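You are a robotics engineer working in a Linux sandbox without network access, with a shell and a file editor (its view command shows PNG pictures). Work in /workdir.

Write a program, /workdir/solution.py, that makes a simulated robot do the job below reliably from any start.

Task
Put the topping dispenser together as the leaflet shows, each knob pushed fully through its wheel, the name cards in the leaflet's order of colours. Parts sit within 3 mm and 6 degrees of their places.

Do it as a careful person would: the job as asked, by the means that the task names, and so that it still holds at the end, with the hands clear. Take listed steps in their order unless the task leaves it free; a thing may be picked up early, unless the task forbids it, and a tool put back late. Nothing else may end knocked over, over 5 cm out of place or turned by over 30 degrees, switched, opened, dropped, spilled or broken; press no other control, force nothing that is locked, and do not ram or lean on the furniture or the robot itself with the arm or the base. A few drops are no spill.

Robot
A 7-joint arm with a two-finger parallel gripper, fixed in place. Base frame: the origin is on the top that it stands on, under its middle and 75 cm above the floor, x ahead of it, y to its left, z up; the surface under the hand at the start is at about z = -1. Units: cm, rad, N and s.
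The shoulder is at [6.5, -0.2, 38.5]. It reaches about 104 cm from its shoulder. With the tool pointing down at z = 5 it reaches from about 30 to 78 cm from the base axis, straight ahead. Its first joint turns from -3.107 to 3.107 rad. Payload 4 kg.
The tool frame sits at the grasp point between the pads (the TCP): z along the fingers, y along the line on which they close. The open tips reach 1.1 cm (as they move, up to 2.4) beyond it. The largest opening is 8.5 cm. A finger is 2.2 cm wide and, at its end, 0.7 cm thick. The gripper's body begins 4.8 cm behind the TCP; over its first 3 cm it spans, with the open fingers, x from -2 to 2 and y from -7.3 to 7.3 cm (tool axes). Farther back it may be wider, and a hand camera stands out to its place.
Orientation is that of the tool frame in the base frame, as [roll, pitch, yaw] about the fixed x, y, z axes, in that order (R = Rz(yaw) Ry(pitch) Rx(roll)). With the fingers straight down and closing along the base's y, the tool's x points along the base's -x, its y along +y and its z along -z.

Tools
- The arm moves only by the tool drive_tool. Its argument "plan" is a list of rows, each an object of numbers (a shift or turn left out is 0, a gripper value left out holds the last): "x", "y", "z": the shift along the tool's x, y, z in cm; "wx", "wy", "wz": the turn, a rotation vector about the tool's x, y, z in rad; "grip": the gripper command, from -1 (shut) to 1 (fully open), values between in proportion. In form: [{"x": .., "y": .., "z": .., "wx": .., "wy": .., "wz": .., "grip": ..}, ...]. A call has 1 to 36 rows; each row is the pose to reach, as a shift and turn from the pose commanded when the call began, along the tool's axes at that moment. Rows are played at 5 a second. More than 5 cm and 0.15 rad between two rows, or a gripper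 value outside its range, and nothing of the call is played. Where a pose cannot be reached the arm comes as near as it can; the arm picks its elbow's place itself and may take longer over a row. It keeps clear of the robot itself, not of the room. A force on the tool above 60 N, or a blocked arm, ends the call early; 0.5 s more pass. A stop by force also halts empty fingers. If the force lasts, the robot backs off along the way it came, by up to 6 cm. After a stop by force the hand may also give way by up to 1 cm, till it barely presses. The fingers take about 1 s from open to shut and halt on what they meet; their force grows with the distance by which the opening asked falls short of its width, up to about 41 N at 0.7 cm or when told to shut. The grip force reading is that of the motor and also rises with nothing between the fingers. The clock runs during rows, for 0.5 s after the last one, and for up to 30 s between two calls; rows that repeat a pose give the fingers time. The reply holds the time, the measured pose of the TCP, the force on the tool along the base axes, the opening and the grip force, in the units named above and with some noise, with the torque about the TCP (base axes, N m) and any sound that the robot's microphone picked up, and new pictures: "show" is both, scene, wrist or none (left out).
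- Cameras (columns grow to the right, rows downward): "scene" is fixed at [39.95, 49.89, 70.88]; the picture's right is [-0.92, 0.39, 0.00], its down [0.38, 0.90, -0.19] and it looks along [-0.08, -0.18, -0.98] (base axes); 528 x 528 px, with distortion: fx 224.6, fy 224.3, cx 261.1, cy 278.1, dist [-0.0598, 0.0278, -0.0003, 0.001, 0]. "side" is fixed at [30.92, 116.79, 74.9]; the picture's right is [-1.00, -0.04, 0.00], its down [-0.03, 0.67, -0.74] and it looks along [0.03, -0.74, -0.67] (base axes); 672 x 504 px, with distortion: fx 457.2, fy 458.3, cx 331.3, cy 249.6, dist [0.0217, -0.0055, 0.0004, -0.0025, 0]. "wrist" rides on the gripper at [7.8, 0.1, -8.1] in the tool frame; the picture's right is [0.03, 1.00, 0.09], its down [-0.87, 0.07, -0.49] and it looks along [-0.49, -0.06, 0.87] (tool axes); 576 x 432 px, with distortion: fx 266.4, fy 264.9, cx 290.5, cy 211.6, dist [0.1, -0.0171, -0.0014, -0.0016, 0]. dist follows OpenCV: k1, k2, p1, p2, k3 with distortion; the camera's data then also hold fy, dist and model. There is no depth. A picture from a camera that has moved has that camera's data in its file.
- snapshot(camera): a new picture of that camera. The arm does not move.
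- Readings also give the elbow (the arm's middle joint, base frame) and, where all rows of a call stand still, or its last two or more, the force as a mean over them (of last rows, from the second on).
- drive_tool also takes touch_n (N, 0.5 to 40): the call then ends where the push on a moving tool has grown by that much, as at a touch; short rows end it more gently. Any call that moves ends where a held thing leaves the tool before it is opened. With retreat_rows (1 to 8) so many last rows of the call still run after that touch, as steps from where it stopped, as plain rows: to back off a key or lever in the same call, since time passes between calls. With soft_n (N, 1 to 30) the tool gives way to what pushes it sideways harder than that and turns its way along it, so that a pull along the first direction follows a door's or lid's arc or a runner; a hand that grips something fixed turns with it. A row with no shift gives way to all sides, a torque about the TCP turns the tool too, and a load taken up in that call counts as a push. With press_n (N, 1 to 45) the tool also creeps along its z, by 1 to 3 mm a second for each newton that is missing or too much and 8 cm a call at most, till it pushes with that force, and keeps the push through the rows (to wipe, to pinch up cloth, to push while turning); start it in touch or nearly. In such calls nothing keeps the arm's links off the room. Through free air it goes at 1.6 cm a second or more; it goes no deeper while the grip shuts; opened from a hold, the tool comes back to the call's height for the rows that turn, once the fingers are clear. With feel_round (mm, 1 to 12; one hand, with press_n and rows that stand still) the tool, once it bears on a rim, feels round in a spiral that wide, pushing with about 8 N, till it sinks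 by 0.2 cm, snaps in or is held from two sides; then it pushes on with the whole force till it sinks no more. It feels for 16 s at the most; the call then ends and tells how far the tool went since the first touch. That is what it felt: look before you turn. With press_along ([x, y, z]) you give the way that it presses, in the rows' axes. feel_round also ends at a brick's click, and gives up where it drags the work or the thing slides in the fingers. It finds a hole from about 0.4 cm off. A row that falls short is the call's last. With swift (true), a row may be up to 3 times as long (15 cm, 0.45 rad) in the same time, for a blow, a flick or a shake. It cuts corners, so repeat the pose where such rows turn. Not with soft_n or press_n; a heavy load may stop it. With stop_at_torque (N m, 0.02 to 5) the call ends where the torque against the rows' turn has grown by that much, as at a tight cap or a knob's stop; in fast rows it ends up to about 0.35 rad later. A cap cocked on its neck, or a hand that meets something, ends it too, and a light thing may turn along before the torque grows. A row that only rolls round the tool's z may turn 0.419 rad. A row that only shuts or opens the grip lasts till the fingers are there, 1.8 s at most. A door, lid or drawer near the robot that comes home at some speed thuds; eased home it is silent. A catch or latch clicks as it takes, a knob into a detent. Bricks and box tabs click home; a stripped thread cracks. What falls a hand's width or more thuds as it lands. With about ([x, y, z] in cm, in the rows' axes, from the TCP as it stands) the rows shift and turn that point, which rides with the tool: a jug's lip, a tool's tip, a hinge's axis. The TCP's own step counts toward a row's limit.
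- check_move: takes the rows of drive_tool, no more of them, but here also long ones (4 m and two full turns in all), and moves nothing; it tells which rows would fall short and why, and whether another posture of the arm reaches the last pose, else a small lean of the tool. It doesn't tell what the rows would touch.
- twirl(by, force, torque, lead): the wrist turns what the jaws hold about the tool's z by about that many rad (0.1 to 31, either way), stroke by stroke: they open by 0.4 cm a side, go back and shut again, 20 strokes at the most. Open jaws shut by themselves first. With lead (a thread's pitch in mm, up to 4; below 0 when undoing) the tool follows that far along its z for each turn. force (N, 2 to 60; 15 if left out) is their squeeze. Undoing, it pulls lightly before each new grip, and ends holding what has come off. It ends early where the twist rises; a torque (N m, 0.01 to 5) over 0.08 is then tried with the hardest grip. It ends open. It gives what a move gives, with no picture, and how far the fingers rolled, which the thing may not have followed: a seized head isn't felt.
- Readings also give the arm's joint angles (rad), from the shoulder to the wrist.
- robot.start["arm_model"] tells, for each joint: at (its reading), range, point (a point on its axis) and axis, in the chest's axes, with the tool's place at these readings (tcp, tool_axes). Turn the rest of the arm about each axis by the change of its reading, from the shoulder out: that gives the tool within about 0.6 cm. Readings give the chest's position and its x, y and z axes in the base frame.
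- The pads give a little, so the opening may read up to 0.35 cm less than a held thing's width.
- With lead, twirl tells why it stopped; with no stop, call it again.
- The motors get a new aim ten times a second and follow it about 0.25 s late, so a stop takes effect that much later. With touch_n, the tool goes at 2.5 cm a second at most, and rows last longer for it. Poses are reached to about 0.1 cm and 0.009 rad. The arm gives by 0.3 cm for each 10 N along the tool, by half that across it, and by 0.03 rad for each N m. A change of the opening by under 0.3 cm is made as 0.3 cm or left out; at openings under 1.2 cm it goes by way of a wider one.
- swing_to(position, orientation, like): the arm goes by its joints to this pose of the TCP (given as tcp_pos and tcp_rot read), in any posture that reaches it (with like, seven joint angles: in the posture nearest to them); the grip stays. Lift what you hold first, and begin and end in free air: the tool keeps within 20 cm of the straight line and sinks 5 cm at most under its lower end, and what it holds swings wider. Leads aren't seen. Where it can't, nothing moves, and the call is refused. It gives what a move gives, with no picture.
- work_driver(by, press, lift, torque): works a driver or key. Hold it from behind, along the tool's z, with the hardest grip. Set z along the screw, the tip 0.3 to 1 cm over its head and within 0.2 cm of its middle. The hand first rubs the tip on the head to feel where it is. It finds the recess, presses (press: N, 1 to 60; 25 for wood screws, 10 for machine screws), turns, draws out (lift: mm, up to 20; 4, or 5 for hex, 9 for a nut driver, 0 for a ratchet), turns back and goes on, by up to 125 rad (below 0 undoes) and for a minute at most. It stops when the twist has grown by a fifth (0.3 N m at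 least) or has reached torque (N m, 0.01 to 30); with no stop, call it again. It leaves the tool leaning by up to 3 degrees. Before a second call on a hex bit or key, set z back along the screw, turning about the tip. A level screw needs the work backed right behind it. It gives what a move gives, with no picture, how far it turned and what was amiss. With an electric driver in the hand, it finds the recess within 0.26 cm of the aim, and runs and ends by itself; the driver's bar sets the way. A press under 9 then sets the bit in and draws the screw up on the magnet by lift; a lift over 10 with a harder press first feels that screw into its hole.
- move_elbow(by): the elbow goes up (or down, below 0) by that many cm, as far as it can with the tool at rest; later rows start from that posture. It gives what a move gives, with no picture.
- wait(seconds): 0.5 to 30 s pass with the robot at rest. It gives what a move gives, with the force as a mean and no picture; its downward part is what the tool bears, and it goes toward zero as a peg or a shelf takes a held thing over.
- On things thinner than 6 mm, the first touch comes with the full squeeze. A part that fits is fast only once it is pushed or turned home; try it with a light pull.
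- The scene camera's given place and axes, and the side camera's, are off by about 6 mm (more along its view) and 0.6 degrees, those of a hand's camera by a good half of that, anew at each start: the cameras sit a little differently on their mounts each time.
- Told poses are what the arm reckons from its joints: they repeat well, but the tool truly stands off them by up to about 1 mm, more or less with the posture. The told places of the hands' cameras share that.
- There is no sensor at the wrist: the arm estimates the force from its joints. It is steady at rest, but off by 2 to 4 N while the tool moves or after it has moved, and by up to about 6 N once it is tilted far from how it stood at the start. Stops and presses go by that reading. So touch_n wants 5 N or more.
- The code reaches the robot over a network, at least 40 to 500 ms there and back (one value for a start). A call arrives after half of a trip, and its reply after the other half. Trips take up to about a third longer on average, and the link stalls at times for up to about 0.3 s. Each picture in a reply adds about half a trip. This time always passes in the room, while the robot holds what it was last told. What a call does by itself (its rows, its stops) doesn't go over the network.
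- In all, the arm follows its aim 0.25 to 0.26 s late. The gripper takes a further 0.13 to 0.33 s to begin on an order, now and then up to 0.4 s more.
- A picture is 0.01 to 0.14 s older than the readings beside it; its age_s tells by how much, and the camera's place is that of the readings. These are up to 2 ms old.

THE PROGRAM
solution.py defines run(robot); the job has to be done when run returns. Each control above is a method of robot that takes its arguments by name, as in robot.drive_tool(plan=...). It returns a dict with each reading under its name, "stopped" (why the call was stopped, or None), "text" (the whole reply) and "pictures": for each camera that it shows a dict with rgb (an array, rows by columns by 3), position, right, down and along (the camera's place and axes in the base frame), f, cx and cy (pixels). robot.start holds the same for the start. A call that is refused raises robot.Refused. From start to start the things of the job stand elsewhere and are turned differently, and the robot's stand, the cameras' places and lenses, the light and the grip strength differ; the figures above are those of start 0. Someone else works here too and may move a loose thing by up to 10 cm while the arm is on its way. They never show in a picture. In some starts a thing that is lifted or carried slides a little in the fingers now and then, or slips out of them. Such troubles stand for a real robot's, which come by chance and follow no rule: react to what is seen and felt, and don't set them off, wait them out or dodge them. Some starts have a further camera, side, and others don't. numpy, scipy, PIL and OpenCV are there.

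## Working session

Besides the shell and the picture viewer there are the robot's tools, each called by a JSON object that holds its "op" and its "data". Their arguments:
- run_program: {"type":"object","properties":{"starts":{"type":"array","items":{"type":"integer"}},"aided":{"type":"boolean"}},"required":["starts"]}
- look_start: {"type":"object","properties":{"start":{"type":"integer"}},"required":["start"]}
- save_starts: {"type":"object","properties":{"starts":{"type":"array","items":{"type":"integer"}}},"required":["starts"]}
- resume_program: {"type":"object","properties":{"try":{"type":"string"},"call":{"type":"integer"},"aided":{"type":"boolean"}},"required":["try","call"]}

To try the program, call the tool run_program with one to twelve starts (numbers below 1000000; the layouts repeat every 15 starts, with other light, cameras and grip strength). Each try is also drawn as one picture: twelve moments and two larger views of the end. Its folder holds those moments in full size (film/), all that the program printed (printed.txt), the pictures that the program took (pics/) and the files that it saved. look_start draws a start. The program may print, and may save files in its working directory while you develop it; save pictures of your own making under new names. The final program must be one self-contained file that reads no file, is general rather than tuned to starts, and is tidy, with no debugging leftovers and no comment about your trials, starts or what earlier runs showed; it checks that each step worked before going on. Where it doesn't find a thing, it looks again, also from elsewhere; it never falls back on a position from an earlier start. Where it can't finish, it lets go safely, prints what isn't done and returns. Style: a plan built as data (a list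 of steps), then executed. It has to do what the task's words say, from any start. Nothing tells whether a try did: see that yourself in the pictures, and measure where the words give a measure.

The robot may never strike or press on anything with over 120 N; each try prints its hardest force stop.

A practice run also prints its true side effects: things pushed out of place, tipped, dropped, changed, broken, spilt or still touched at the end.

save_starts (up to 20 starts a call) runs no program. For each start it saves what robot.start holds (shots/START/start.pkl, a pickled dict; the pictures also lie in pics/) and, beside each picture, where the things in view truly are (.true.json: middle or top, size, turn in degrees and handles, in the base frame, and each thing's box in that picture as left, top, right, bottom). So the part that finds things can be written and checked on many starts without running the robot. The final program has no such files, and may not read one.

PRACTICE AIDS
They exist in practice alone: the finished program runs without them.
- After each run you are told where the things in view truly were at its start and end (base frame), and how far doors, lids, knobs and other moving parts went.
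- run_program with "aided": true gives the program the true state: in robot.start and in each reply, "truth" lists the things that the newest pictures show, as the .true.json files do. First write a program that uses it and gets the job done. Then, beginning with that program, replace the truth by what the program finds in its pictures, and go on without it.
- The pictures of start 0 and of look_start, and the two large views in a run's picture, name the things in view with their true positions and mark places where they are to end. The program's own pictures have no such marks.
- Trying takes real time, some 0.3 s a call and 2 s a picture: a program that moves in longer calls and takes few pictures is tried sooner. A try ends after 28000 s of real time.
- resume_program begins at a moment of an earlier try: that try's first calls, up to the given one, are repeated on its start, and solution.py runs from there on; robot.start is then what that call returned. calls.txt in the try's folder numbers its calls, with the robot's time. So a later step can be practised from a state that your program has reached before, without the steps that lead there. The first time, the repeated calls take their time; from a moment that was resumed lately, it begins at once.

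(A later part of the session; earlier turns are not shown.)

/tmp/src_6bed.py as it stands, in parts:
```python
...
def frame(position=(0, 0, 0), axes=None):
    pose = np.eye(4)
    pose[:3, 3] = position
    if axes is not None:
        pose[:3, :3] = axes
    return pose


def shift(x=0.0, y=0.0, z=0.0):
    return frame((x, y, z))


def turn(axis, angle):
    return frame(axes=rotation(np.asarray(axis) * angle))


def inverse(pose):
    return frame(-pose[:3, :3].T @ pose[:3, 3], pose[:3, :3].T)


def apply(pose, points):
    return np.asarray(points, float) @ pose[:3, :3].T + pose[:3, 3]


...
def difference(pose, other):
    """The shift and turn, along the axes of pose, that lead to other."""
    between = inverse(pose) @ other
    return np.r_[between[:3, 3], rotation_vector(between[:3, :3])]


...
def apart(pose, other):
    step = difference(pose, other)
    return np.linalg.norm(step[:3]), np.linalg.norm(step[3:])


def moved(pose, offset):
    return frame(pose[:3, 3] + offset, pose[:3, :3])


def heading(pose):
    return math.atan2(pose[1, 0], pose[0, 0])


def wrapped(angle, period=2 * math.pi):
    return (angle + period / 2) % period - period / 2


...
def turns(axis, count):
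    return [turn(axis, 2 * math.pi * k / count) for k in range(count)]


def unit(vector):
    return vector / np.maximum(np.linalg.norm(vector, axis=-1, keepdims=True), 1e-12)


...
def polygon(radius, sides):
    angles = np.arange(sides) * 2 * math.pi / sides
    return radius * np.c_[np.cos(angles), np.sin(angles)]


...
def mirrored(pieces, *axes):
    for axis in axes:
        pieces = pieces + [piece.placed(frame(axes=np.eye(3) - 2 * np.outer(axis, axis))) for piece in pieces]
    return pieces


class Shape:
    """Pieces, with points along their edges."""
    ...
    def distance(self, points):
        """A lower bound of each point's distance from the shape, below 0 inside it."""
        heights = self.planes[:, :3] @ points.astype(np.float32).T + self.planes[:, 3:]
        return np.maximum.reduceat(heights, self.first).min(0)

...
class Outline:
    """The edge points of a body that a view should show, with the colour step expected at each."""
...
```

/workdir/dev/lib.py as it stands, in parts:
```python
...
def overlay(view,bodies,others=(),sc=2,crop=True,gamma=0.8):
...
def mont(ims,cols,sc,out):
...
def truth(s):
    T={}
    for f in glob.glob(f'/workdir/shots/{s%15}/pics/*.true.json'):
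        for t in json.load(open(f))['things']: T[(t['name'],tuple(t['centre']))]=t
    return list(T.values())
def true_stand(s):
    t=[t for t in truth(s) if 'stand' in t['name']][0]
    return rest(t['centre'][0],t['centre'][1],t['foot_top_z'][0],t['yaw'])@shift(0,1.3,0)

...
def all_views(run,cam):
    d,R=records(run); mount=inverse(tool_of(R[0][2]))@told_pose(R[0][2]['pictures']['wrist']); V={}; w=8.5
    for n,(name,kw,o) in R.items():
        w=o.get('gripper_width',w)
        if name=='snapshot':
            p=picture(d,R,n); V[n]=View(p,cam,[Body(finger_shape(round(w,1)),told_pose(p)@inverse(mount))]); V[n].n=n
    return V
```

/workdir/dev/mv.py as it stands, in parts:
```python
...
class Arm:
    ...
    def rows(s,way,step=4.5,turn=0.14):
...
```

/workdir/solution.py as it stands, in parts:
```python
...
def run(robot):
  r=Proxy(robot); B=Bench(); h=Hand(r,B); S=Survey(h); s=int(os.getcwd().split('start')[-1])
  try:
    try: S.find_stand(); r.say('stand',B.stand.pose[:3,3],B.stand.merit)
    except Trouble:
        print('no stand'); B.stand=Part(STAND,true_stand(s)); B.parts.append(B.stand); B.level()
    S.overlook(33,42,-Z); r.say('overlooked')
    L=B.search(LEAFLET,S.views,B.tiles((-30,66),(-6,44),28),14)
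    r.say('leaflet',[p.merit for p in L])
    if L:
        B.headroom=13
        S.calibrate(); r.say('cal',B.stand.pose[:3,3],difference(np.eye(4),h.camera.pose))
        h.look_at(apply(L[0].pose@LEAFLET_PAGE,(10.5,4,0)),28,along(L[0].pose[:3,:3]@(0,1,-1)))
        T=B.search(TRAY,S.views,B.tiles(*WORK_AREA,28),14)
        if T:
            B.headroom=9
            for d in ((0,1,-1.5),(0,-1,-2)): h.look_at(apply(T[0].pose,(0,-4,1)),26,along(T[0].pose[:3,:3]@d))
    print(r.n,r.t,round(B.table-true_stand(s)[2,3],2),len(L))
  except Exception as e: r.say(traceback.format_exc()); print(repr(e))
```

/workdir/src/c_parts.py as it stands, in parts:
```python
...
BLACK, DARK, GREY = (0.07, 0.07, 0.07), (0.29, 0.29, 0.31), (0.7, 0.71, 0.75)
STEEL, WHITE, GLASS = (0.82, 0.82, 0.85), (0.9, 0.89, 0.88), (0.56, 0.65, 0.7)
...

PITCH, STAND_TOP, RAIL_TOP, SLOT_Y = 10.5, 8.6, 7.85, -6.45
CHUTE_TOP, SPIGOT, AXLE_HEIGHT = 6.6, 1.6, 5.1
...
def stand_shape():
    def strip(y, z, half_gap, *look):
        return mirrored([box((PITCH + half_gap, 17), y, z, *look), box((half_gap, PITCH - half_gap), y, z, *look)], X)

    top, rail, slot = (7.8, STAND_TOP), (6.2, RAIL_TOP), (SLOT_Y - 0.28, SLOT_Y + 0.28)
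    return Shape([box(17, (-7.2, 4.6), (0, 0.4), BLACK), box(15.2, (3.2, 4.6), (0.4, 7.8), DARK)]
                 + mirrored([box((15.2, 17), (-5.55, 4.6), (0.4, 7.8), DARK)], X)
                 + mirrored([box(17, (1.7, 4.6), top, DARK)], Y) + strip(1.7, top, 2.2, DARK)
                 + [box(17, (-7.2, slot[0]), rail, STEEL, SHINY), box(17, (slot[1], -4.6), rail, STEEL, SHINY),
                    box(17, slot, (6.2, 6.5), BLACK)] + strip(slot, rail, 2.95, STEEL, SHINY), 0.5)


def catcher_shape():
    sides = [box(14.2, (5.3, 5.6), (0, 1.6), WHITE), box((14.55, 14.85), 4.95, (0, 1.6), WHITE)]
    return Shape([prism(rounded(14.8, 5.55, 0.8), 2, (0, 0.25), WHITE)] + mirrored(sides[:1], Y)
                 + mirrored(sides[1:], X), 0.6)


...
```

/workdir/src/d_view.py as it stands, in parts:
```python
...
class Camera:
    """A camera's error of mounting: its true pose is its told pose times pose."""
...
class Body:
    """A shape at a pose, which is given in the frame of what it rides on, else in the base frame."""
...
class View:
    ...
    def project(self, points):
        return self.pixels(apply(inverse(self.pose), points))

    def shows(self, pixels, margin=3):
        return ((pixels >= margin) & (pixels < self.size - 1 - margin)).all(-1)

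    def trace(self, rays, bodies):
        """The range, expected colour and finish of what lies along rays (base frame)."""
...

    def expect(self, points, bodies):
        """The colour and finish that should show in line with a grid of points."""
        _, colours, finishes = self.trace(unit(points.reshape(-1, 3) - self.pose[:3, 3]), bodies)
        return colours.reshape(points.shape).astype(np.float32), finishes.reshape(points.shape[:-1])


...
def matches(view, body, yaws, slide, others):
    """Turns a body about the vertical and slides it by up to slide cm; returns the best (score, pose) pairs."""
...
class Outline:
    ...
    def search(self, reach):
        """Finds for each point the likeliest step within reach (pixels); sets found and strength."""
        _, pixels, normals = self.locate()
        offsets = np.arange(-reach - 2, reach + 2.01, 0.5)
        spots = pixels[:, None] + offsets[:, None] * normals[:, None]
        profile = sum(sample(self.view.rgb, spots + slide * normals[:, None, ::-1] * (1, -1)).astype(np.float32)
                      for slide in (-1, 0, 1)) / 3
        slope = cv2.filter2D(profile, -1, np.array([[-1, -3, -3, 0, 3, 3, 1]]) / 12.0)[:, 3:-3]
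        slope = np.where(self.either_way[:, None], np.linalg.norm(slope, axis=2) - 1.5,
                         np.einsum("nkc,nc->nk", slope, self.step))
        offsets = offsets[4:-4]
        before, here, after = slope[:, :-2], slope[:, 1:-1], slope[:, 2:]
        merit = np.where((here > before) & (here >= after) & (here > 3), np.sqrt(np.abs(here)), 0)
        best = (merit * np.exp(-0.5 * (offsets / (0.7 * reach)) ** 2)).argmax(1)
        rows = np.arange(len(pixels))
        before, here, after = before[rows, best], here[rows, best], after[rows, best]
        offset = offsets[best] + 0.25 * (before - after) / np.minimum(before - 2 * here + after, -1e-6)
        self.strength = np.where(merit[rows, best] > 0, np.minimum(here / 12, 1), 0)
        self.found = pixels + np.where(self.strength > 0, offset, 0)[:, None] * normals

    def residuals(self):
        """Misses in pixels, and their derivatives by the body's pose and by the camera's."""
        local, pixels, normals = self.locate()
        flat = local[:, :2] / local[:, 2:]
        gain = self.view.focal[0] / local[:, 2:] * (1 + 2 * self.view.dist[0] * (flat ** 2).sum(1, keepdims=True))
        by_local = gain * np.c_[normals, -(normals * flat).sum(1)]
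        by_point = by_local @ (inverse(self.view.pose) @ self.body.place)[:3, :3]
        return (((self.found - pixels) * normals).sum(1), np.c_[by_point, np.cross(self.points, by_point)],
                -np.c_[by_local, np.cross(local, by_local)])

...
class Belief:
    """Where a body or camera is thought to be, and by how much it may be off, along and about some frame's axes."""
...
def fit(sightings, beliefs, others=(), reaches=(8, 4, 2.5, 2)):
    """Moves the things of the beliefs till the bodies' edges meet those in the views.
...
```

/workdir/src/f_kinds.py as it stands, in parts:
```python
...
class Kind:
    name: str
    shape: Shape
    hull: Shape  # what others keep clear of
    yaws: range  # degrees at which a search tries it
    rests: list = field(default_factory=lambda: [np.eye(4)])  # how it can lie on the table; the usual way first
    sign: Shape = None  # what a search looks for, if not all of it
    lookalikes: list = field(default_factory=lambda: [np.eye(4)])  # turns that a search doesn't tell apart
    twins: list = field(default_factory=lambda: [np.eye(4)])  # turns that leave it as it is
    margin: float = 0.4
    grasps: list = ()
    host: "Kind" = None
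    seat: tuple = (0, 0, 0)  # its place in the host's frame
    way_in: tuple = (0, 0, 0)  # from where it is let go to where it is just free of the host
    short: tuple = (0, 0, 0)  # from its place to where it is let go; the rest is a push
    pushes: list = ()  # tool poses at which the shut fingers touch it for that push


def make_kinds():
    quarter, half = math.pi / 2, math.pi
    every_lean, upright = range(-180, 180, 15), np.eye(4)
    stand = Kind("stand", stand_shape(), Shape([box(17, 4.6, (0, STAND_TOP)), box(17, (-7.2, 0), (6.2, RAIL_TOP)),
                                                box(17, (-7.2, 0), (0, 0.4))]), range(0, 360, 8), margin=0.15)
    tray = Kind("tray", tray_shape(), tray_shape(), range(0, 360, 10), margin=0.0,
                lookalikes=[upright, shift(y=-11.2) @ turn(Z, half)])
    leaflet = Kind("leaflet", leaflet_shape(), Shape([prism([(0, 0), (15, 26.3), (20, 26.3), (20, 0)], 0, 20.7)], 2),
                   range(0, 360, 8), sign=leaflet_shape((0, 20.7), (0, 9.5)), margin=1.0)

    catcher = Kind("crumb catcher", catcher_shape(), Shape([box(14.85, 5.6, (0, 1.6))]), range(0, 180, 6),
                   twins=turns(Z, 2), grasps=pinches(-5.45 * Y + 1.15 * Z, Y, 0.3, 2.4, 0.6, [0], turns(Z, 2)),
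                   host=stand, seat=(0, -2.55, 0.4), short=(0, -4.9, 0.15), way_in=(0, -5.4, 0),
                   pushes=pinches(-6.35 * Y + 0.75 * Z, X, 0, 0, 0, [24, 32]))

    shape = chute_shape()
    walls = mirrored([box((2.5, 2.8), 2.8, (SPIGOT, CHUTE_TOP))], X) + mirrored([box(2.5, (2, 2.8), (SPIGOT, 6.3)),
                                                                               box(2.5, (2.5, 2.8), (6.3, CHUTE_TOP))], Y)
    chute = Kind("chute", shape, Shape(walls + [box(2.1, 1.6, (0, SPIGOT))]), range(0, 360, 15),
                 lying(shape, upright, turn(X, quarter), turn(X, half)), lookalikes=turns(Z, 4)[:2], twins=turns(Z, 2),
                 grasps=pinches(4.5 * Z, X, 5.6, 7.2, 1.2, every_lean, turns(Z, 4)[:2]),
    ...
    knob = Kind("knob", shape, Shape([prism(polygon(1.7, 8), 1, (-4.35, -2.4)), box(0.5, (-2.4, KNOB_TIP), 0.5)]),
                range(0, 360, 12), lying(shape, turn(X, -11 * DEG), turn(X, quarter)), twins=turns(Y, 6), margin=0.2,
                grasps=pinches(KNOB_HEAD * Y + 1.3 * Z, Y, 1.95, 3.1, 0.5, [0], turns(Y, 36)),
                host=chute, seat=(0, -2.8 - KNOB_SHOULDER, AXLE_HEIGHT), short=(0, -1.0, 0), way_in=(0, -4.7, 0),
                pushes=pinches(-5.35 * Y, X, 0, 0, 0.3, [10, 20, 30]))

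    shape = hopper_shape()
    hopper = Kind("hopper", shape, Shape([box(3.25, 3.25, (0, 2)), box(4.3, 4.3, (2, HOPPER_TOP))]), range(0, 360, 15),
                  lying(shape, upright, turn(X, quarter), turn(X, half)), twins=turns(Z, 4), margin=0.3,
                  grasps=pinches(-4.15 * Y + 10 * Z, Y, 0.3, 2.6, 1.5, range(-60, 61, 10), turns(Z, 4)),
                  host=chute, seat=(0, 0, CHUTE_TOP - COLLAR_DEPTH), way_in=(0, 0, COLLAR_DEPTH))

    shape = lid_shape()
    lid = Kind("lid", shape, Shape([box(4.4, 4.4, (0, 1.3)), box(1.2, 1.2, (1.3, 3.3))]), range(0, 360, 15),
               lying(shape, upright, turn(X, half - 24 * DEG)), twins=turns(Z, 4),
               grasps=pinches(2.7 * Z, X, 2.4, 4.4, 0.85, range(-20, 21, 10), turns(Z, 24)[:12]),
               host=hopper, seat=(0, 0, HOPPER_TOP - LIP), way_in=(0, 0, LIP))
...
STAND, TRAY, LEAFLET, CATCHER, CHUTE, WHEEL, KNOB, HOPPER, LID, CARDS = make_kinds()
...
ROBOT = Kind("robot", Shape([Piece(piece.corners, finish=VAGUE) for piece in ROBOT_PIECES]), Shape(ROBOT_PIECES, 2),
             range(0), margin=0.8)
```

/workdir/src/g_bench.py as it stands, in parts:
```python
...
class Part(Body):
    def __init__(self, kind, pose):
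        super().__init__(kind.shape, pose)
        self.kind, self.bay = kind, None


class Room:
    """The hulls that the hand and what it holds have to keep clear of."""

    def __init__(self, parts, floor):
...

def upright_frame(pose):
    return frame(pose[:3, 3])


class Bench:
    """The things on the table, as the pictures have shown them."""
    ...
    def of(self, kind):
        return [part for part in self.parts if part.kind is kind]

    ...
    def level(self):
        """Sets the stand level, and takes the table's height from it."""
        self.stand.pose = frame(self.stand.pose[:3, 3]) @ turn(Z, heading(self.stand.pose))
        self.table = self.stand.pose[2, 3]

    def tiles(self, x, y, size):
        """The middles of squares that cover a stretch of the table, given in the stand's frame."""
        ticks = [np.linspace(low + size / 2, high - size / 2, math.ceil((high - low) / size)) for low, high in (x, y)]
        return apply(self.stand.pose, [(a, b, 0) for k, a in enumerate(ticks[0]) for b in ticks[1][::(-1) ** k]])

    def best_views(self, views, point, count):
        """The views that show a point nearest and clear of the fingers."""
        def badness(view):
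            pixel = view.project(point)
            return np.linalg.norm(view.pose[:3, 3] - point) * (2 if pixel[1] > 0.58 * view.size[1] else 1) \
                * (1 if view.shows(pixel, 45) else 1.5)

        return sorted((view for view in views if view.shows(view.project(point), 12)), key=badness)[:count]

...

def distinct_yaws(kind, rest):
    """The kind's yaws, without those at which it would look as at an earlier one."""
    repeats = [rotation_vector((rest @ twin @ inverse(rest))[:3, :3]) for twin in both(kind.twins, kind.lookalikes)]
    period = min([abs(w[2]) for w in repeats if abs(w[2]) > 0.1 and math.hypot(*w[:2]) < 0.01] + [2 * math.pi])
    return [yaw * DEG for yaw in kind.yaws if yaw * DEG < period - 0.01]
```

```bash
cd /workdir; python - <<'E'
p='src/c_parts.py'; s=open(p).read()
s=s.replace("PITCH, STAND_TOP, RAIL_TOP, SLOT_Y = 10.5, 8.6, 7.85, -6.45","PITCH, STAND_FLOOR, STAND_TOP, RAIL_TOP, SLOT_Y = 10.5, 0.55, 8.6, 7.78, -6.39")
a=s.index('    top, rail, slot = '); b=s.index('def catcher_shape')
s=s[:a]+'''    top, rail, slot, inside = (7.76, STAND_TOP), (6.3, RAIL_TOP), (SLOT_Y - 0.26, SLOT_Y + 0.26), (STAND_FLOOR, 7.76)
    return Shape([box(17, (-7.12, 4.57), (0.08, STAND_FLOOR), BLACK), box(15.2, (3.2, 4.57), inside, DARK)]
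                 + mirrored([box((15.2, 17), (-5.45, 4.57), inside, DARK)], X)
                 + [box(17, (1.7, 4.57), top, DARK), box(17, (-4.49, -1.7), top, DARK)] + strip(1.7, top, 2.2, DARK)
                 + [box(17, (-7.12, slot[0]), rail, STEEL, SHINY), box(17, (slot[1], -4.49), rail, STEEL, SHINY),
                    box(17, slot, (6.3, 6.4), BLACK)] + strip(slot, rail, 2.88, STEEL, SHINY), 0.5)


'''+s[b:]
open(p,'w').write(s)
p='src/d_view.py'; s=open(p).read()
a=s.index('        rows = np.arange(len(pixels))'); b=s.index('    def residuals')
s=s[:a]+'''        rows = np.arange(len(pixels))
        self.strength = np.where(merit[rows, best] > 0, np.minimum(here[rows, best] / 12, 1), 0)
        # A lens blurs light itself, so the middle of the step is taken from the squares of the values.
        rises = np.diff(profile[rows[:, None], best[:, None] + np.arange(13)] ** 2, axis=1)
        rises = np.maximum(np.einsum("nkc,nc->nk", rises, unit(rises[:, 3:-3].sum(1))), 1e-6)
        ticks, middle = np.arange(-2.75, 3, 0.5), np.zeros(len(rows))
        for _ in range(4):
            weights = rises * np.exp(-0.5 * ((ticks - middle[:, None]) / 1.2) ** 2)
            middle = weights @ ticks / weights.sum(1)
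        self.found = pixels + np.where(self.strength > 0, offsets[best] + middle, 0)[:, None] * normals

'''+s[b:]
s=s.replace("offsets = np.arange(-reach - 2, reach + 2.01, 0.5)","offsets = np.arange(-reach - 3, reach + 3.01, 0.5)").replace("/ 12.0)[:, 3:-3]","/ 12.0)[:, 5:-5]").replace("offsets = offsets[4:-4]","offsets = offsets[6:-6]")
s=s.replace('''    def expect(self''','''    def share_seen(self, points, bodies=()):
        """The share of some points that are in the picture and not hidden."""
        sight = points - self.pose[:3, 3]
        ranges = self.trace(unit(sight), [*bodies, *self.riders])[0]
        return np.mean(self.shows(self.project(points)) & (ranges > np.linalg.norm(sight, axis=1) - 1))

    def expect(self''')
open(p,'w').write(s)
p='src/g_bench.py'; s=open(p).read()
a=s.index('    def best_views'); b=s.index('def distinct_yaws')
s=s[:a]+'''    def best_views(self, views, middle, radius, count):
        """The views that show a patch nearest and least hidden."""
        patch = middle + np.c_[np.vstack([polygon(radius, 10), polygon(radius / 2, 5)]), np.zeros(15)]
        screens = [part for part in self.parts if part.kind in (ROBOT, STAND, LEAFLET)]
        ranked = sorted(((np.linalg.norm(view.pose[:3, 3] - middle) * (6 - 5 * view.share_seen(patch, screens)), k)
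                         for k, view in enumerate(views) if view.shows(view.project(middle))))
        return [views[k] for _, k in ranked[:count]]

    def settle(self, part, views, height=0.15, turns=(np.eye(4),)):
        """Fits a loose part to some views, starting from each of some turns. Returns how well it agrees."""
        start, outcomes, lean = part.pose, [], 3 if part.kind is KNOB else 0.5
        for lookalike in turns:
            part.pose = start @ lookalike
            belief = Belief(part, (1, 1, height), (lean, lean, 10), frame(part.pose[:3, 3]))
            outcomes.append((fit([(view, part) for view in views], [belief], self.parts), part.pose))
        agreement, part.pose = max(outcomes, key=lambda outcome: outcome[0])
        return agreement

    def overlaps(self, part):
        return any(np.linalg.norm(other.middle - part.middle) < 2.2
                   or other.kind.hull.distance(apply(inverse(other.place), [part.middle]))[0] < 0
                   for other in self.parts if other is not part and other.kind is not TRAY)

    def search(self, kind, views, spots, slide, rests=None, count=1, height=0.15):
        """Looks for things of a kind round some spots, and adds up to count of them."""
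        sign, candidates = kind.sign or kind.shape, []
        for spot, rest in itertools.product(spots, rests or kind.rests[:1]):
            body = Body(sign, moved(rest, (*(spot - apply(rest, sign.middle))[:2], self.table)))
            for view in self.best_views(views, apply(body.pose, sign.middle), 0.7 * (slide + sign.radius), kind.glances):
                candidates += matches(view, body, distinct_yaws(kind, rest), slide, self.parts)
        tried, found = [], []
        for likeness, pose in sorted(candidates, key=lambda candidate: -candidate[0]):
            part = Part(kind, pose)
            if len(tried) < 5 + 4 * count and not self.overlaps(part) and \\
                    all(cm > 0.7 or rad > 0.2 for cm, rad in (apart(pose, other) for other in tried)):
                tried.append(pose)
                nearest = self.best_views(views, apply(pose, sign.middle), sign.radius, 3)
                found.append((self.settle(part, nearest, height, kind.lookalikes), likeness, part))
        added = []
        for agreement, likeness, part in sorted(found, key=lambda entry: -entry[0] ** 2 * entry[1]):
            if agreement > self.SURE and len(added) < count and not self.overlaps(part):
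                part.merit = agreement, likeness
                added.append(part)
                self.parts.append(part)
        return added


'''+s[b:]
s=s.replace('''def upright_frame(pose):
    return frame(pose[:3, 3])


''','')
s=s.replace('''        self.kind, self.bay = kind, None
''','''        self.kind, self.bay = kind, None

    @property
    def middle(self):
        return apply(self.place, self.kind.hull.middle)
''')
open(p,'w').write(s)
p='src/f_kinds.py'; s=open(p).read()
s=s.replace("    margin: float = 0.4\n","    glances: int = 1  # in how many views a search tries each spot\n    margin: float = 0.4\n")
s=s.replace("range(0, 360, 8), margin=0.15)","range(0, 360, 8), glances=2, margin=0.15)").replace("margin=1.0)","glances=3, margin=1.0)").replace("twins=turns(Z, 4), margin=0.3,","twins=turns(Z, 4), glances=2, margin=0.3,").replace("range(0, 360, 10), margin=0.0,","range(0, 360, 10), glances=2, margin=0.0,")
s=s.replace("seat=(0, -2.55, 0.4)","seat=(0, -2.55, STAND_FLOOR)")
open(p,'w').write(s)
E
cat > dev/t2.py <<'E'
from lib import *
import time
for run in sys.argv[1:]:
    s=int(run.split('start')[1])
    cam=Camera(); B=Bench(); V=all_views(run,cam); vs=list(V.values())
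    log=open(glob.glob(f'/workdir/runs/{run}/log.txt')[0]).readlines()
    no=[int(l[1:].split()[0]) for l in log if 'overlooked' in l][0]; far=[v for n,v in V.items() if n<=no]
    t0=time.time()
    spots=[apply(frame(SHOULDER*(1,1,0))@turn(Z,k*40*DEG),(32,0,0)) for k in range(-2,3)]
    for k in range(2,8):
        if B.search(STAND,vs[:k],spots,14,height=0.8): break
    B.stand,=B.of(STAND); B.level()
    bel=[Belief(B.stand,1.5,(0.02,0.02,3)),Belief(cam,(0.3,0.3,0.6),0.4)]
    fit([(v,B.stand) for v in far],bel,B.parts); B.level()
    print(s,'stand',k,difference(true_stand(s),B.stand.pose),difference(np.eye(4),cam.pose),round(time.time()-t0,1))
    def rep(name,L):
        global t0
        out=[]
        for p in L:
            mid=apply(p.pose,p.shape.middle)
            d=min([(np.linalg.norm(mid[:2]-t['centre'][:2]),wrapped(heading(p.pose)/DEG-t['yaw'],90 if name in('lid','hopper') else 180)) for t in truth(s) if t['name'].endswith(p.kind.name.split()[-1])]+[(99,0)])
            out.append(f'{p.merit[0]:.2f}/{p.merit[1]:.2f}'+(f'[{d[0]:.1f} {d[1]:.0f}]' if d[0]<2 else f'({mid[0]:.0f},{mid[1]:.0f},{heading(p.pose)/DEG:.0f})'))
        print('  ',name,f'{time.time()-t0:.0f}s',*out,end=';'); t0=time.time()
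    t0=time.time()
    rep('leaflet',B.search(LEAFLET,far,B.tiles((-30,66),(-6,44),28),14,height=0.6))
    for r in ((16,12,8,5),(8,4,2.5,2)): a=fit([(v,B.stand) for v in vs],bel,B.parts,r)
    B.level(); print('  cal',round(a,2),difference(true_stand(s),B.stand.pose),difference(np.eye(4),cam.pose))
    for kind,n,sl in ((TRAY,1,14),(CATCHER,1,14),(LID,4,7),(CHUTE,4,7),(WHEEL,4,7),(HOPPER,4,7)):
        rep(kind.name,B.search(kind,vs,B.tiles(*WORK_AREA,2*sl),sl,count=n))
    for T in B.of(TRAY):
        rep('knob',B.search(KNOB,vs,apply(T.pose,[(x,-7,0) for x in (-7.6,0,7.6)]),4.5,[shift(z=2.25)],4))
        for c,k in CARDS.items(): rep(c,B.search(k,vs,apply(T.pose,[(x,0,0) for x in (-7.6,0,7.6)]),2,[shift(z=0.4)]))
    print()
E
cd dev; (python t2.py 011_start0 011_start1 011_start4 > /tmp/o1 2>&1 &  python t2.py 011_start5 011_start8 011_start9 > /tmp/o2 2>&1; wait); cat /tmp/o1 /tmp/o2
```

```text
Traceback (most recent call last):
  File "/workdir/dev/t2.py", line 12, in <module>
    B.stand,=B.of(STAND); B.level()
    ^^^^^^^^
ValueError: not enough values to unpack (expected 1, got 0)
5 stand 2 [-0.043  0.098 -0.001  0.     0.    -0.008] [0.033 0.006 0.11  0.001 0.001 0.005] 3.1
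   leaflet 7s 0.91/0.85(37,29,43);  cal 0.85 [-0.037  0.043  0.021  0.     0.    -0.01 ] [-0.001  0.034  0.109  0.003  0.001  0.005]
   tray 4s 0.64/0.50(64,15,47);   crumb catcher 3s 0.77/0.77[0.2 1];   lid 3s 0.79/0.89(6,-18,59) 0.75/0.90[0.1 -0] 0.76/0.85[0.0 1];   chute 5s;   wheel 3s 0.83/0.88(61,29,55) 0.71/0.75[0.2 -0];   hopper 8s 0.77/0.54(-5,-24,58) 0.61/0.59[0.1 0] 0.60/0.52[0.7 0];   knob 1s 0.57/0.63[0.5 7];   orange 0s 0.94/0.79[0.1 -0];   purple 0s 0.94/0.58[0.1 -0];   teal 0s 0.78/0.41[0.1 -1];
8 stand 2 [-0.02   0.051  0.146  0.     0.    -0.007] [-0.203  0.001 -0.047 -0.006  0.005 -0.008] 3.4
   leaflet 5s 0.85/0.79(3,45,87);  cal 0.86 [ 0.007 -0.009 -0.109  0.     0.    -0.007] [-0.189 -0.129  0.139 -0.008  0.006 -0.008]
   tray 5s 0.70/0.41(38,57,91);   crumb catcher 3s 0.75/0.73[0.1 0];   lid 3s 0.82/0.87[0.1 0] 0.83/0.77[0.1 0] 0.77/0.88(21,-3,39);   chute 4s 0.56/0.39[0.1 -3];   wheel 3s 0.83/0.84[0.1 -0] 0.81/0.80[0.0 0];   hopper 7s 0.70/0.72(23,-17,-5) 0.56/0.50[0.1 -0];   knob 1s 0.79/0.66[0.0 0];   orange 0s 0.93/0.74[0.1 -0];   purple 0s 0.94/0.62[0.1 -0];   teal 0s 0.77/0.45[0.1 -0];
9 stand 2 [ 0.028 -0.007 -0.093  0.     0.     0.003] [ 0.033  0.192 -0.01   0.     0.001 -0.005] 3.3
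   leaflet 5s 0.86/0.81(-3,43,101);  cal 0.89 [ 0.027 -0.007 -0.093  0.     0.     0.003] [ 0.032  0.193 -0.01   0.     0.001 -0.005]
   tray 4s 0.67/0.50(31,57,113);   crumb catcher 3s 0.81/0.68[0.0 0];   lid 3s 0.88/0.72[0.0 0] 0.82/0.81[0.1 -0] 0.72/0.84(24,-5,-0);   chute 4s 0.79/0.77[0.1 0] 0.74/0.78[0.1 0] 0.68/0.78[0.1 -0];   wheel 3s 0.84/0.94[0.1 0] 0.81/0.94(14,62,98) 0.78/0.91[0.0 0];   hopper 6s 0.72/0.77(17,-22,15) 0.64/0.69[0.0 1] 0.63/0.38[0.1 -1];   knob 1s 0.81/0.60[0.1 1];   orange 0s 0.94/0.75[0.1 -0];   purple 0s;   teal 0s 0.64/0.39[0.1 0];
```

```bash
cd /workdir/dev; cat > t10.py <<'E'
from lib import *
ims=[]
V=all_views('011_start0',Camera()); B=Bench(); st=Part(STAND,true_stand(0))
for v in list(V.values())[:7]:
    if v.shows(v.project(st.middle)):
        m=matches(v,Body(STAND.shape,frame(st.pose[:3,3])),distinct_yaws(STAND,np.eye(4)),14,B.parts)
        print(v.n,[(round(a,2),np.round(apart(p,st.pose),1)) for a,p in m]); 
        if len(ims)<2: ims.append(np.uint8(np.clip(v.levelled,0,1)*255))
for s,ns in ((5,(15,17)),(8,(6,17,19,21))):
    V=all_views(f'011_start{s}',Camera()); print(list(V))
    for n in ns:
        v=V[min(V,key=lambda k:abs(k-n))]; ims.append(np.uint8(np.clip(v.levelled,0,1)*255))
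    if s==5: ims.append(np.uint8(np.clip(list(V.values())[-1].levelled,0,1)*255))
mont(ims,3,0.9,'a.png')
E
python t10.py
```

```text
2 [(0.32, array([15.4,  2.6])), (0.43, array([11.4,  0.9])), (0.57, array([5. , 2.6])), (0.34, array([11.7,  0.8])), (0.51, array([3.3, 1.9])), (0.34, array([9. , 1.7]))]
7 [(0.37, array([16. ,  0.9])), (0.37, array([13.8,  2.6])), (0.31, array([16.1,  2.6])), (0.52, array([10.7,  0.1])), (0.7, array([1. , 0.1])), (0.68, array([6.2, 0.1])), (0.47, array([16.3,  2.7]))]
15 [(0.31, array([17.6,  1. ])), (0.34, array([15.6,  0.9])), (0.31, array([14.6,  0.9])), (0.31, array([16.1,  0.9])), (0.34, array([11.7,  2.3])), (0.45, array([4.9, 0.1])), (0.48, array([16.6,  2.6])), (0.48, array([13. ,  0.1]))]
[2, 4, 6, 8, 11, 13, 15, 17, 19, 21, 25, 28, 31, 34, 37, 41, 43, 45, 47]
[2, 4, 6, 8, 10, 12, 14, 16, 18, 20, 22, 24, 29, 34, 39, 44, 46, 48, 50, 52]
```

View /workdir/v/a.png

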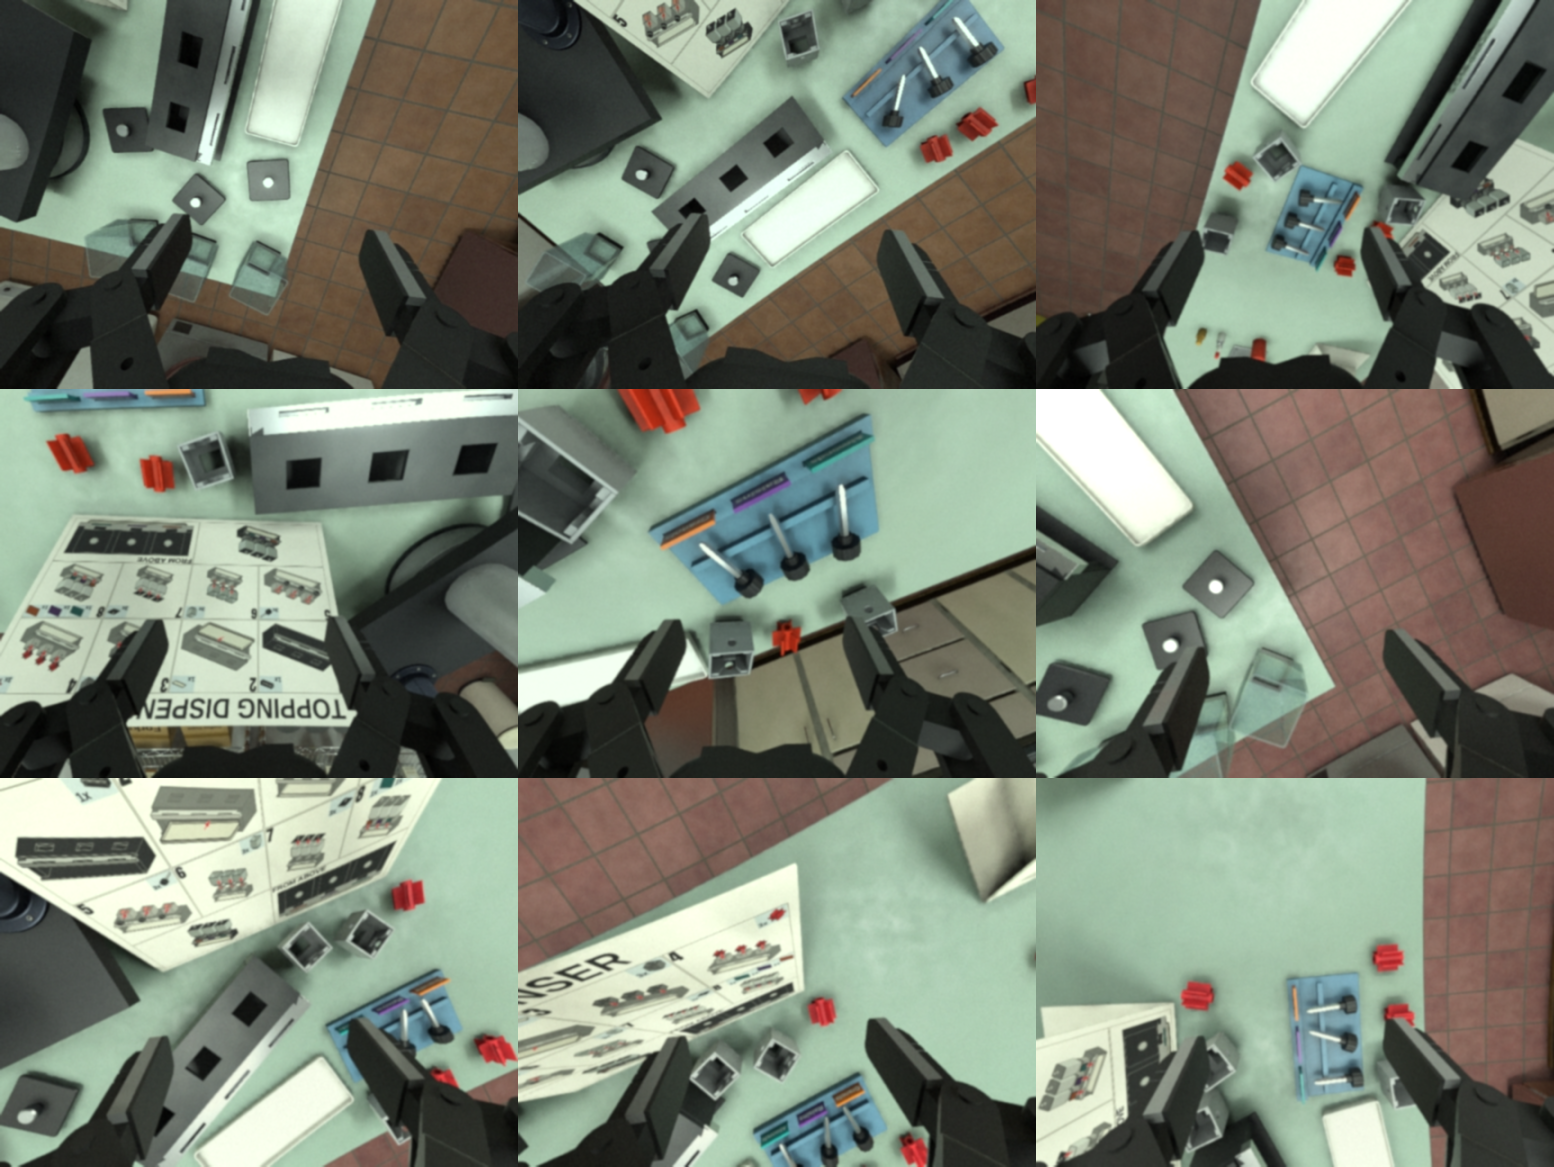

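```bash
cd /workdir/dev; cat >> lib.py <<'E'
def calibrated(run):
    s=int(run.split('start')[1]); cam=Camera(); B=Bench(); V=all_views(run,cam); vs=list(V.values())[:22]
    B.stand=Part(STAND,true_stand(s)); B.parts.append(B.stand)
    bel=[Belief(B.stand,1.5,(0.02,0.02,3)),Belief(cam,(0.3,0.3,0.6),0.4)]
    for r in ((16,12,8,5),(8,4,2.5,2)): a=fit([(v,B.stand) for v in vs],bel,B.parts,r)
    B.level(); return s,cam,B,V
def true_parts(s,kind,table):
    z={'wheel':2.05,'knob':2.25,'card':0.4}.get(kind.name.split()[-1],0)
    return [Part(kind,rest(*t['centre'][:2],table+z,t['yaw'])) for t in truth(s) if t['name'].endswith(kind.name.split()[-1])]
E
cat > t10.py <<'E'
from lib import *
ims=[]
for run in ('011_start5','011_start8'):
  s,cam,B,V=calibrated(run); vs=list(V.values())
  B.search(TRAY,vs,B.tiles(*WORK_AREA,28),14)
  for kind in (CHUTE,KNOB,HOPPER):
    for p in true_parts(s,kind,B.table)[:2]:
        bv=B.best_views(vs,p.middle,p.shape.radius,3); p0=p.pose
        a=B.settle(p,bv); print(kind.name,round(a,2),np.round(apart(p0,p.pose),2),[(v.n,round(Outline(v,p,B.parts).agreement()),len(Outline(v,p,B.parts).points)) for v in bv])
        for v in bv:
            im=overlay(v,[p],B.parts,sc=3); k=250/max(im.shape[:2]); ims.append(cv2.resize(im,None,fx=k,fy=k,interpolation=cv2.INTER_AREA))
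mont(ims,6,1,'a.png')
E
python t10.py
```

```text
chute 0.76 [0.16 0.  ] [(17, 279, 343), (45, 104, 146), (2, 243, 320)]
chute 0.82 [0.17 0.  ] [(47, 251, 269), (15, 265, 347), (34, 190, 232)]
knob 0.79 [0.11 0.03] [(45, 148, 192), (47, 172, 194), (15, 185, 242)]
knob 0.73 [0.14 0.03] [(45, 156, 200), (47, 145, 214), (15, 194, 251)]
hopper 0.74 [0.22 0.01] [(6, 259, 400), (28, 311, 400), (4, 319, 400)]
hopper 0.61 [0.11 0.01] [(6, 222, 400), (41, 299, 400), (28, 211, 400)]
chute 0.75 [0.08 0.01] [(48, 228, 306), (16, 251, 318), (14, 233, 312)]
chute 0.79 [0.11 0.  ] [(48, 265, 339), (50, 211, 261), (18, 268, 335)]
knob 0.82 [0.02 0.01] [(50, 151, 178), (52, 173, 191), (14, 174, 226)]
knob 0.81 [0.08 0.01] [(50, 159, 198), (52, 189, 215), (14, 177, 224)]
hopper 0.53 [0.11 0.  ] [(8, 226, 400), (6, 257, 400), (4, 154, 400)]
hopper 0.56 [0.14 0.01] [(8, 205, 400), (4, 230, 400), (34, 249, 400)]
```

View /workdir/v/a.png

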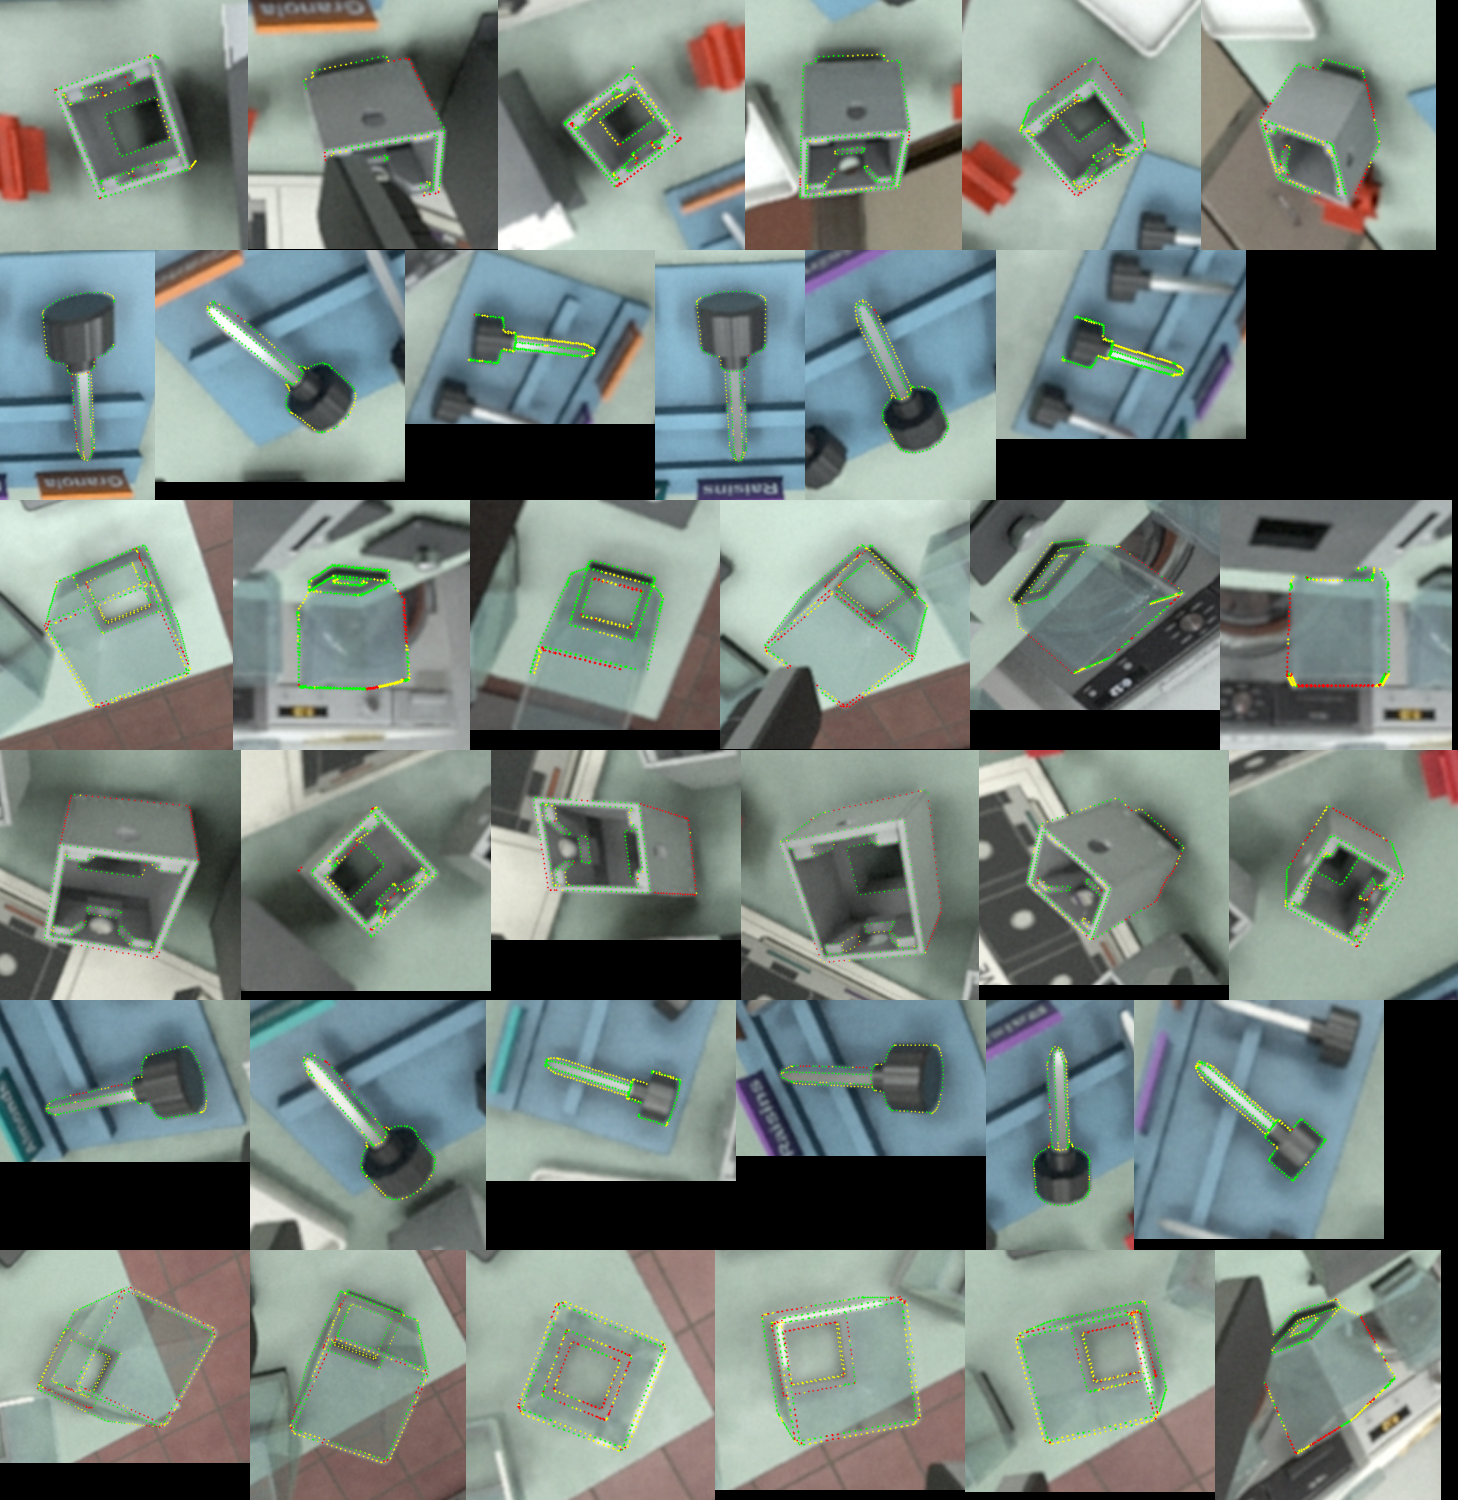

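```bash
cd /workdir; python - <<'E'
p='src/g_bench.py'; s=open(p).read()
a=s.index('    def best_views'); b=s.index('    def settle')
s=s[:a]+'''    def best_views(self, views, middle, radius, count):
        """The views that show a patch nearest, steepest and least hidden."""
        def badness(view):
            sight = view.pose[:3, 3] - middle
            return np.linalg.norm(sight) / min(unit(sight)[2], 0.9) ** 3 * (6 - 5 * view.share_seen(patch, screens))

        patch = middle + np.c_[np.vstack([polygon(radius, 10), polygon(radius / 2, 5)]), np.zeros(15)]
        screens = [part for part in self.parts if part.kind in (ROBOT, STAND, LEAFLET)]
        return sorted((view for view in views if view.shows(view.project(middle))), key=badness)[:count]

'''+s[b:]
open(p,'w').write(s)
p='src/f_kinds.py'; s=open(p).read()
s=s.replace("glances: int = 1","glances: int = 2").replace("glances=2, margin=0.15","margin=0.15").replace("glances=2, margin=0.3","glances=3, margin=0.3").replace("glances=2, margin=0.0","margin=0.0")
open(p,'w').write(s)
p='dev/t2.py'; s=open(p).read()
s=s.replace("for k in range(2,8):\n        if B.search(STAND,vs[:k]","for k in range(1,8):\n        if B.search(STAND,vs[k-1:k]")
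open(p,'w').write(s)
E
cd dev; (python t2.py 011_start0 011_start1 011_start4 > /tmp/o1 2>&1 &  python t2.py 011_start5 011_start8 011_start9 > /tmp/o2 2>&1; wait); cat /tmp/o1 /tmp/o2
```

```text
0 stand 3 [-10.53   -0.16   -0.341   0.      0.      0.005] [-0.258 -0.04   0.011  0.001  0.003 -0.005] 4.6
   leaflet 6s 0.63/0.85(-3,46,106);  cal 0.53 [-10.508  -0.161  -0.111   0.      0.      0.006] [-0.159 -0.046 -0.294  0.001  0.001 -0.007]
   tray 4s 0.66/0.51(26,65,108);   crumb catcher 5s 0.89/0.78[0.1 0];   lid 5s 0.93/0.87[0.1 -0] 0.79/0.82(18,9,32) 0.79/0.51[0.1 1];   chute 6s 0.83/0.79[0.1 -0] 0.80/0.83[0.1 -0] 0.79/0.55[0.1 -0];   wheel 5s 0.85/0.91[0.1 1] 0.80/0.91[0.1 0] 0.76/0.83(37,81,87);   hopper 8s 0.72/0.79(29,-11,27) 0.72/0.75[0.1 0] 0.71/0.58[0.1 0];   knob 1s 0.84/0.68(24,73,108);   orange 0s 0.95/0.82[0.1 1];   purple 0s 0.92/0.55[0.0 1];   teal 0s 0.83/0.42[0.1 0];
1 stand 1 [ 0.027  0.03  -0.205  0.     0.    -0.008] [-0.339  0.126  0.063 -0.007 -0.004  0.004] 2.1
   leaflet 7s 0.94/0.75(5,45,92);  cal 0.91 [ 0.027  0.042  0.009  0.     0.    -0.007] [-0.407  0.101 -0.159 -0.008 -0.003  0.003]
   tray 4s 0.69/0.53(41,53,80);   crumb catcher 5s 0.89/0.76[0.1 -0];   lid 5s 0.94/0.83[0.1 0] 0.88/0.90[0.1 -0] 0.86/0.90(26,-2,4);   chute 6s 0.82/0.79[0.0 0] 0.85/0.70[0.0 0];   wheel 5s 0.89/0.91[0.1 0] 0.86/0.91(55,66,118);   hopper 9s 0.74/0.65(23,-17,82) 0.64/0.58[0.0 -0];   knob 1s 0.59/0.65[0.3 5];   orange 0s 0.95/0.70[0.1 -0];   purple 0s 0.92/0.59[0.1 -0];   teal 0s 0.86/0.58[0.1 -1];
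4 stand 1 [ 0.012 -0.052 -0.728  0.     0.    -0.002] [ 0.035 -0.28  -0.239 -0.003 -0.003  0.004] 1.7
   leaflet 5s 0.90/0.78(9,54,85);  cal 0.9 [ 0.012  0.003  0.043  0.     0.    -0.002] [-0.024 -0.096 -0.974 -0.003 -0.003  0.004]
   tray 4s 0.70/0.45(39,58,88);   crumb catcher 5s 0.75/0.81[0.1 -0];   lid 5s 0.92/0.83[0.1 -0] 0.88/0.87[0.0 0] 0.86/0.90(21,-4,77);   chute 6s 0.81/0.62[0.1 0] 0.84/0.57[0.0 -0];   wheel 5s 0.91/0.90[0.1 0] 0.83/0.91(56,64,96) 0.83/0.91[0.0 0];   hopper 9s 0.67/0.60(19,-14,68) 0.59/0.54[0.1 0];   knob 2s 0.85/0.71[0.1 -0] 0.82/0.74(42,66,73);   orange 0s 0.96/0.79[0.1 0];   purple 0s 0.94/0.64[0.0 -0];   teal 0s 0.81/0.56[0.0 0];
5 stand 1 [-0.042  0.099 -0.003  0.     0.    -0.008] [0.031 0.007 0.112 0.001 0.001 0.005] 2.1
   leaflet 7s 0.91/0.85(37,29,43);  cal 0.85 [-0.037  0.043  0.021  0.     0.    -0.01 ] [-0.001  0.034  0.109  0.003  0.001  0.005]
   tray 4s 0.63/0.50(64,15,47);   crumb catcher 5s 0.77/0.77[0.2 0];   lid 5s 0.90/0.92[0.1 0] 0.81/0.90[0.1 0] 0.79/0.89(6,-18,59);   chute 6s 0.76/0.73[0.2 -1] 0.70/0.73[0.2 0];   wheel 5s 0.88/0.88(61,29,55) 0.83/0.79[0.2 -1] 0.71/0.92[0.2 -0];   hopper 9s 0.70/0.68[0.2 1] 0.69/0.69(-5,-24,58) 0.61/0.59[0.1 0];   knob 1s 0.79/0.71[0.1 -0];   orange 0s 0.95/0.79[0.1 -0];   purple 0s 0.86/0.61[0.1 -0];   teal 0s 0.78/0.42[0.1 -1];
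8 stand 1 [-0.02   0.051  0.146  0.     0.    -0.007] [-0.203  0.001 -0.047 -0.006  0.005 -0.008] 1.7
   leaflet 5s 0.85/0.79(3,45,87);  cal 0.86 [ 0.007 -0.009 -0.109  0.     0.    -0.007] [-0.189 -0.129  0.139 -0.008  0.006 -0.008]
   tray 4s 0.70/0.48(38,57,91);   crumb catcher 5s 0.61/0.76[0.7 0];   lid 5s 0.87/0.88[0.1 0] 0.83/0.91(21,-3,39) 0.82/0.90[0.1 0];   chute 6s 0.81/0.79[0.0 0] 0.80/0.69[0.1 0] 0.56/0.45[0.1 -3];   wheel 5s 0.85/0.92[0.1 -0];   hopper 9s 0.65/0.67(23,-17,-5);   knob 2s 0.83/0.67[0.1 1] 0.79/0.66[0.0 0];   orange 0s 0.92/0.74[0.1 0];   purple 0s 0.93/0.61[0.1 -0];   teal 0s 0.78/0.45[0.1 0];
9 stand 1 [ 0.027 -0.007 -0.084  0.     0.     0.003] [ 0.031  0.194 -0.019  0.     0.001 -0.005] 1.8
   leaflet 5s 0.86/0.81(-3,43,101);  cal 0.89 [ 0.027 -0.007 -0.084  0.     0.     0.003] [ 0.031  0.194 -0.018  0.     0.001 -0.005]
   tray 4s 0.67/0.50(31,57,113);   crumb catcher 5s 0.81/0.68[0.0 0];   lid 5s 0.88/0.83[0.0 0] 0.83/0.94[0.1 -0] 0.72/0.84(24,-5,-0);   chute 6s 0.79/0.78[0.1 0] 0.74/0.78[0.1 0] 0.69/0.78[0.1 -0];   wheel 5s 0.84/0.94[0.1 0] 0.81/0.94(14,62,98) 0.78/0.91[0.0 0];   hopper 8s 0.72/0.77(17,-22,15) 0.64/0.69[0.0 1] 0.63/0.38[0.1 -1];   knob 1s 0.83/0.62[0.0 0] 0.81/0.60[0.1 1] 0.58/0.59(29,63,102);   orange 0s 0.94/0.75[0.1 -0];   purple 0s 0.91/0.47[0.1 -0];   teal 0s 0.65/0.39[0.1 0];
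```

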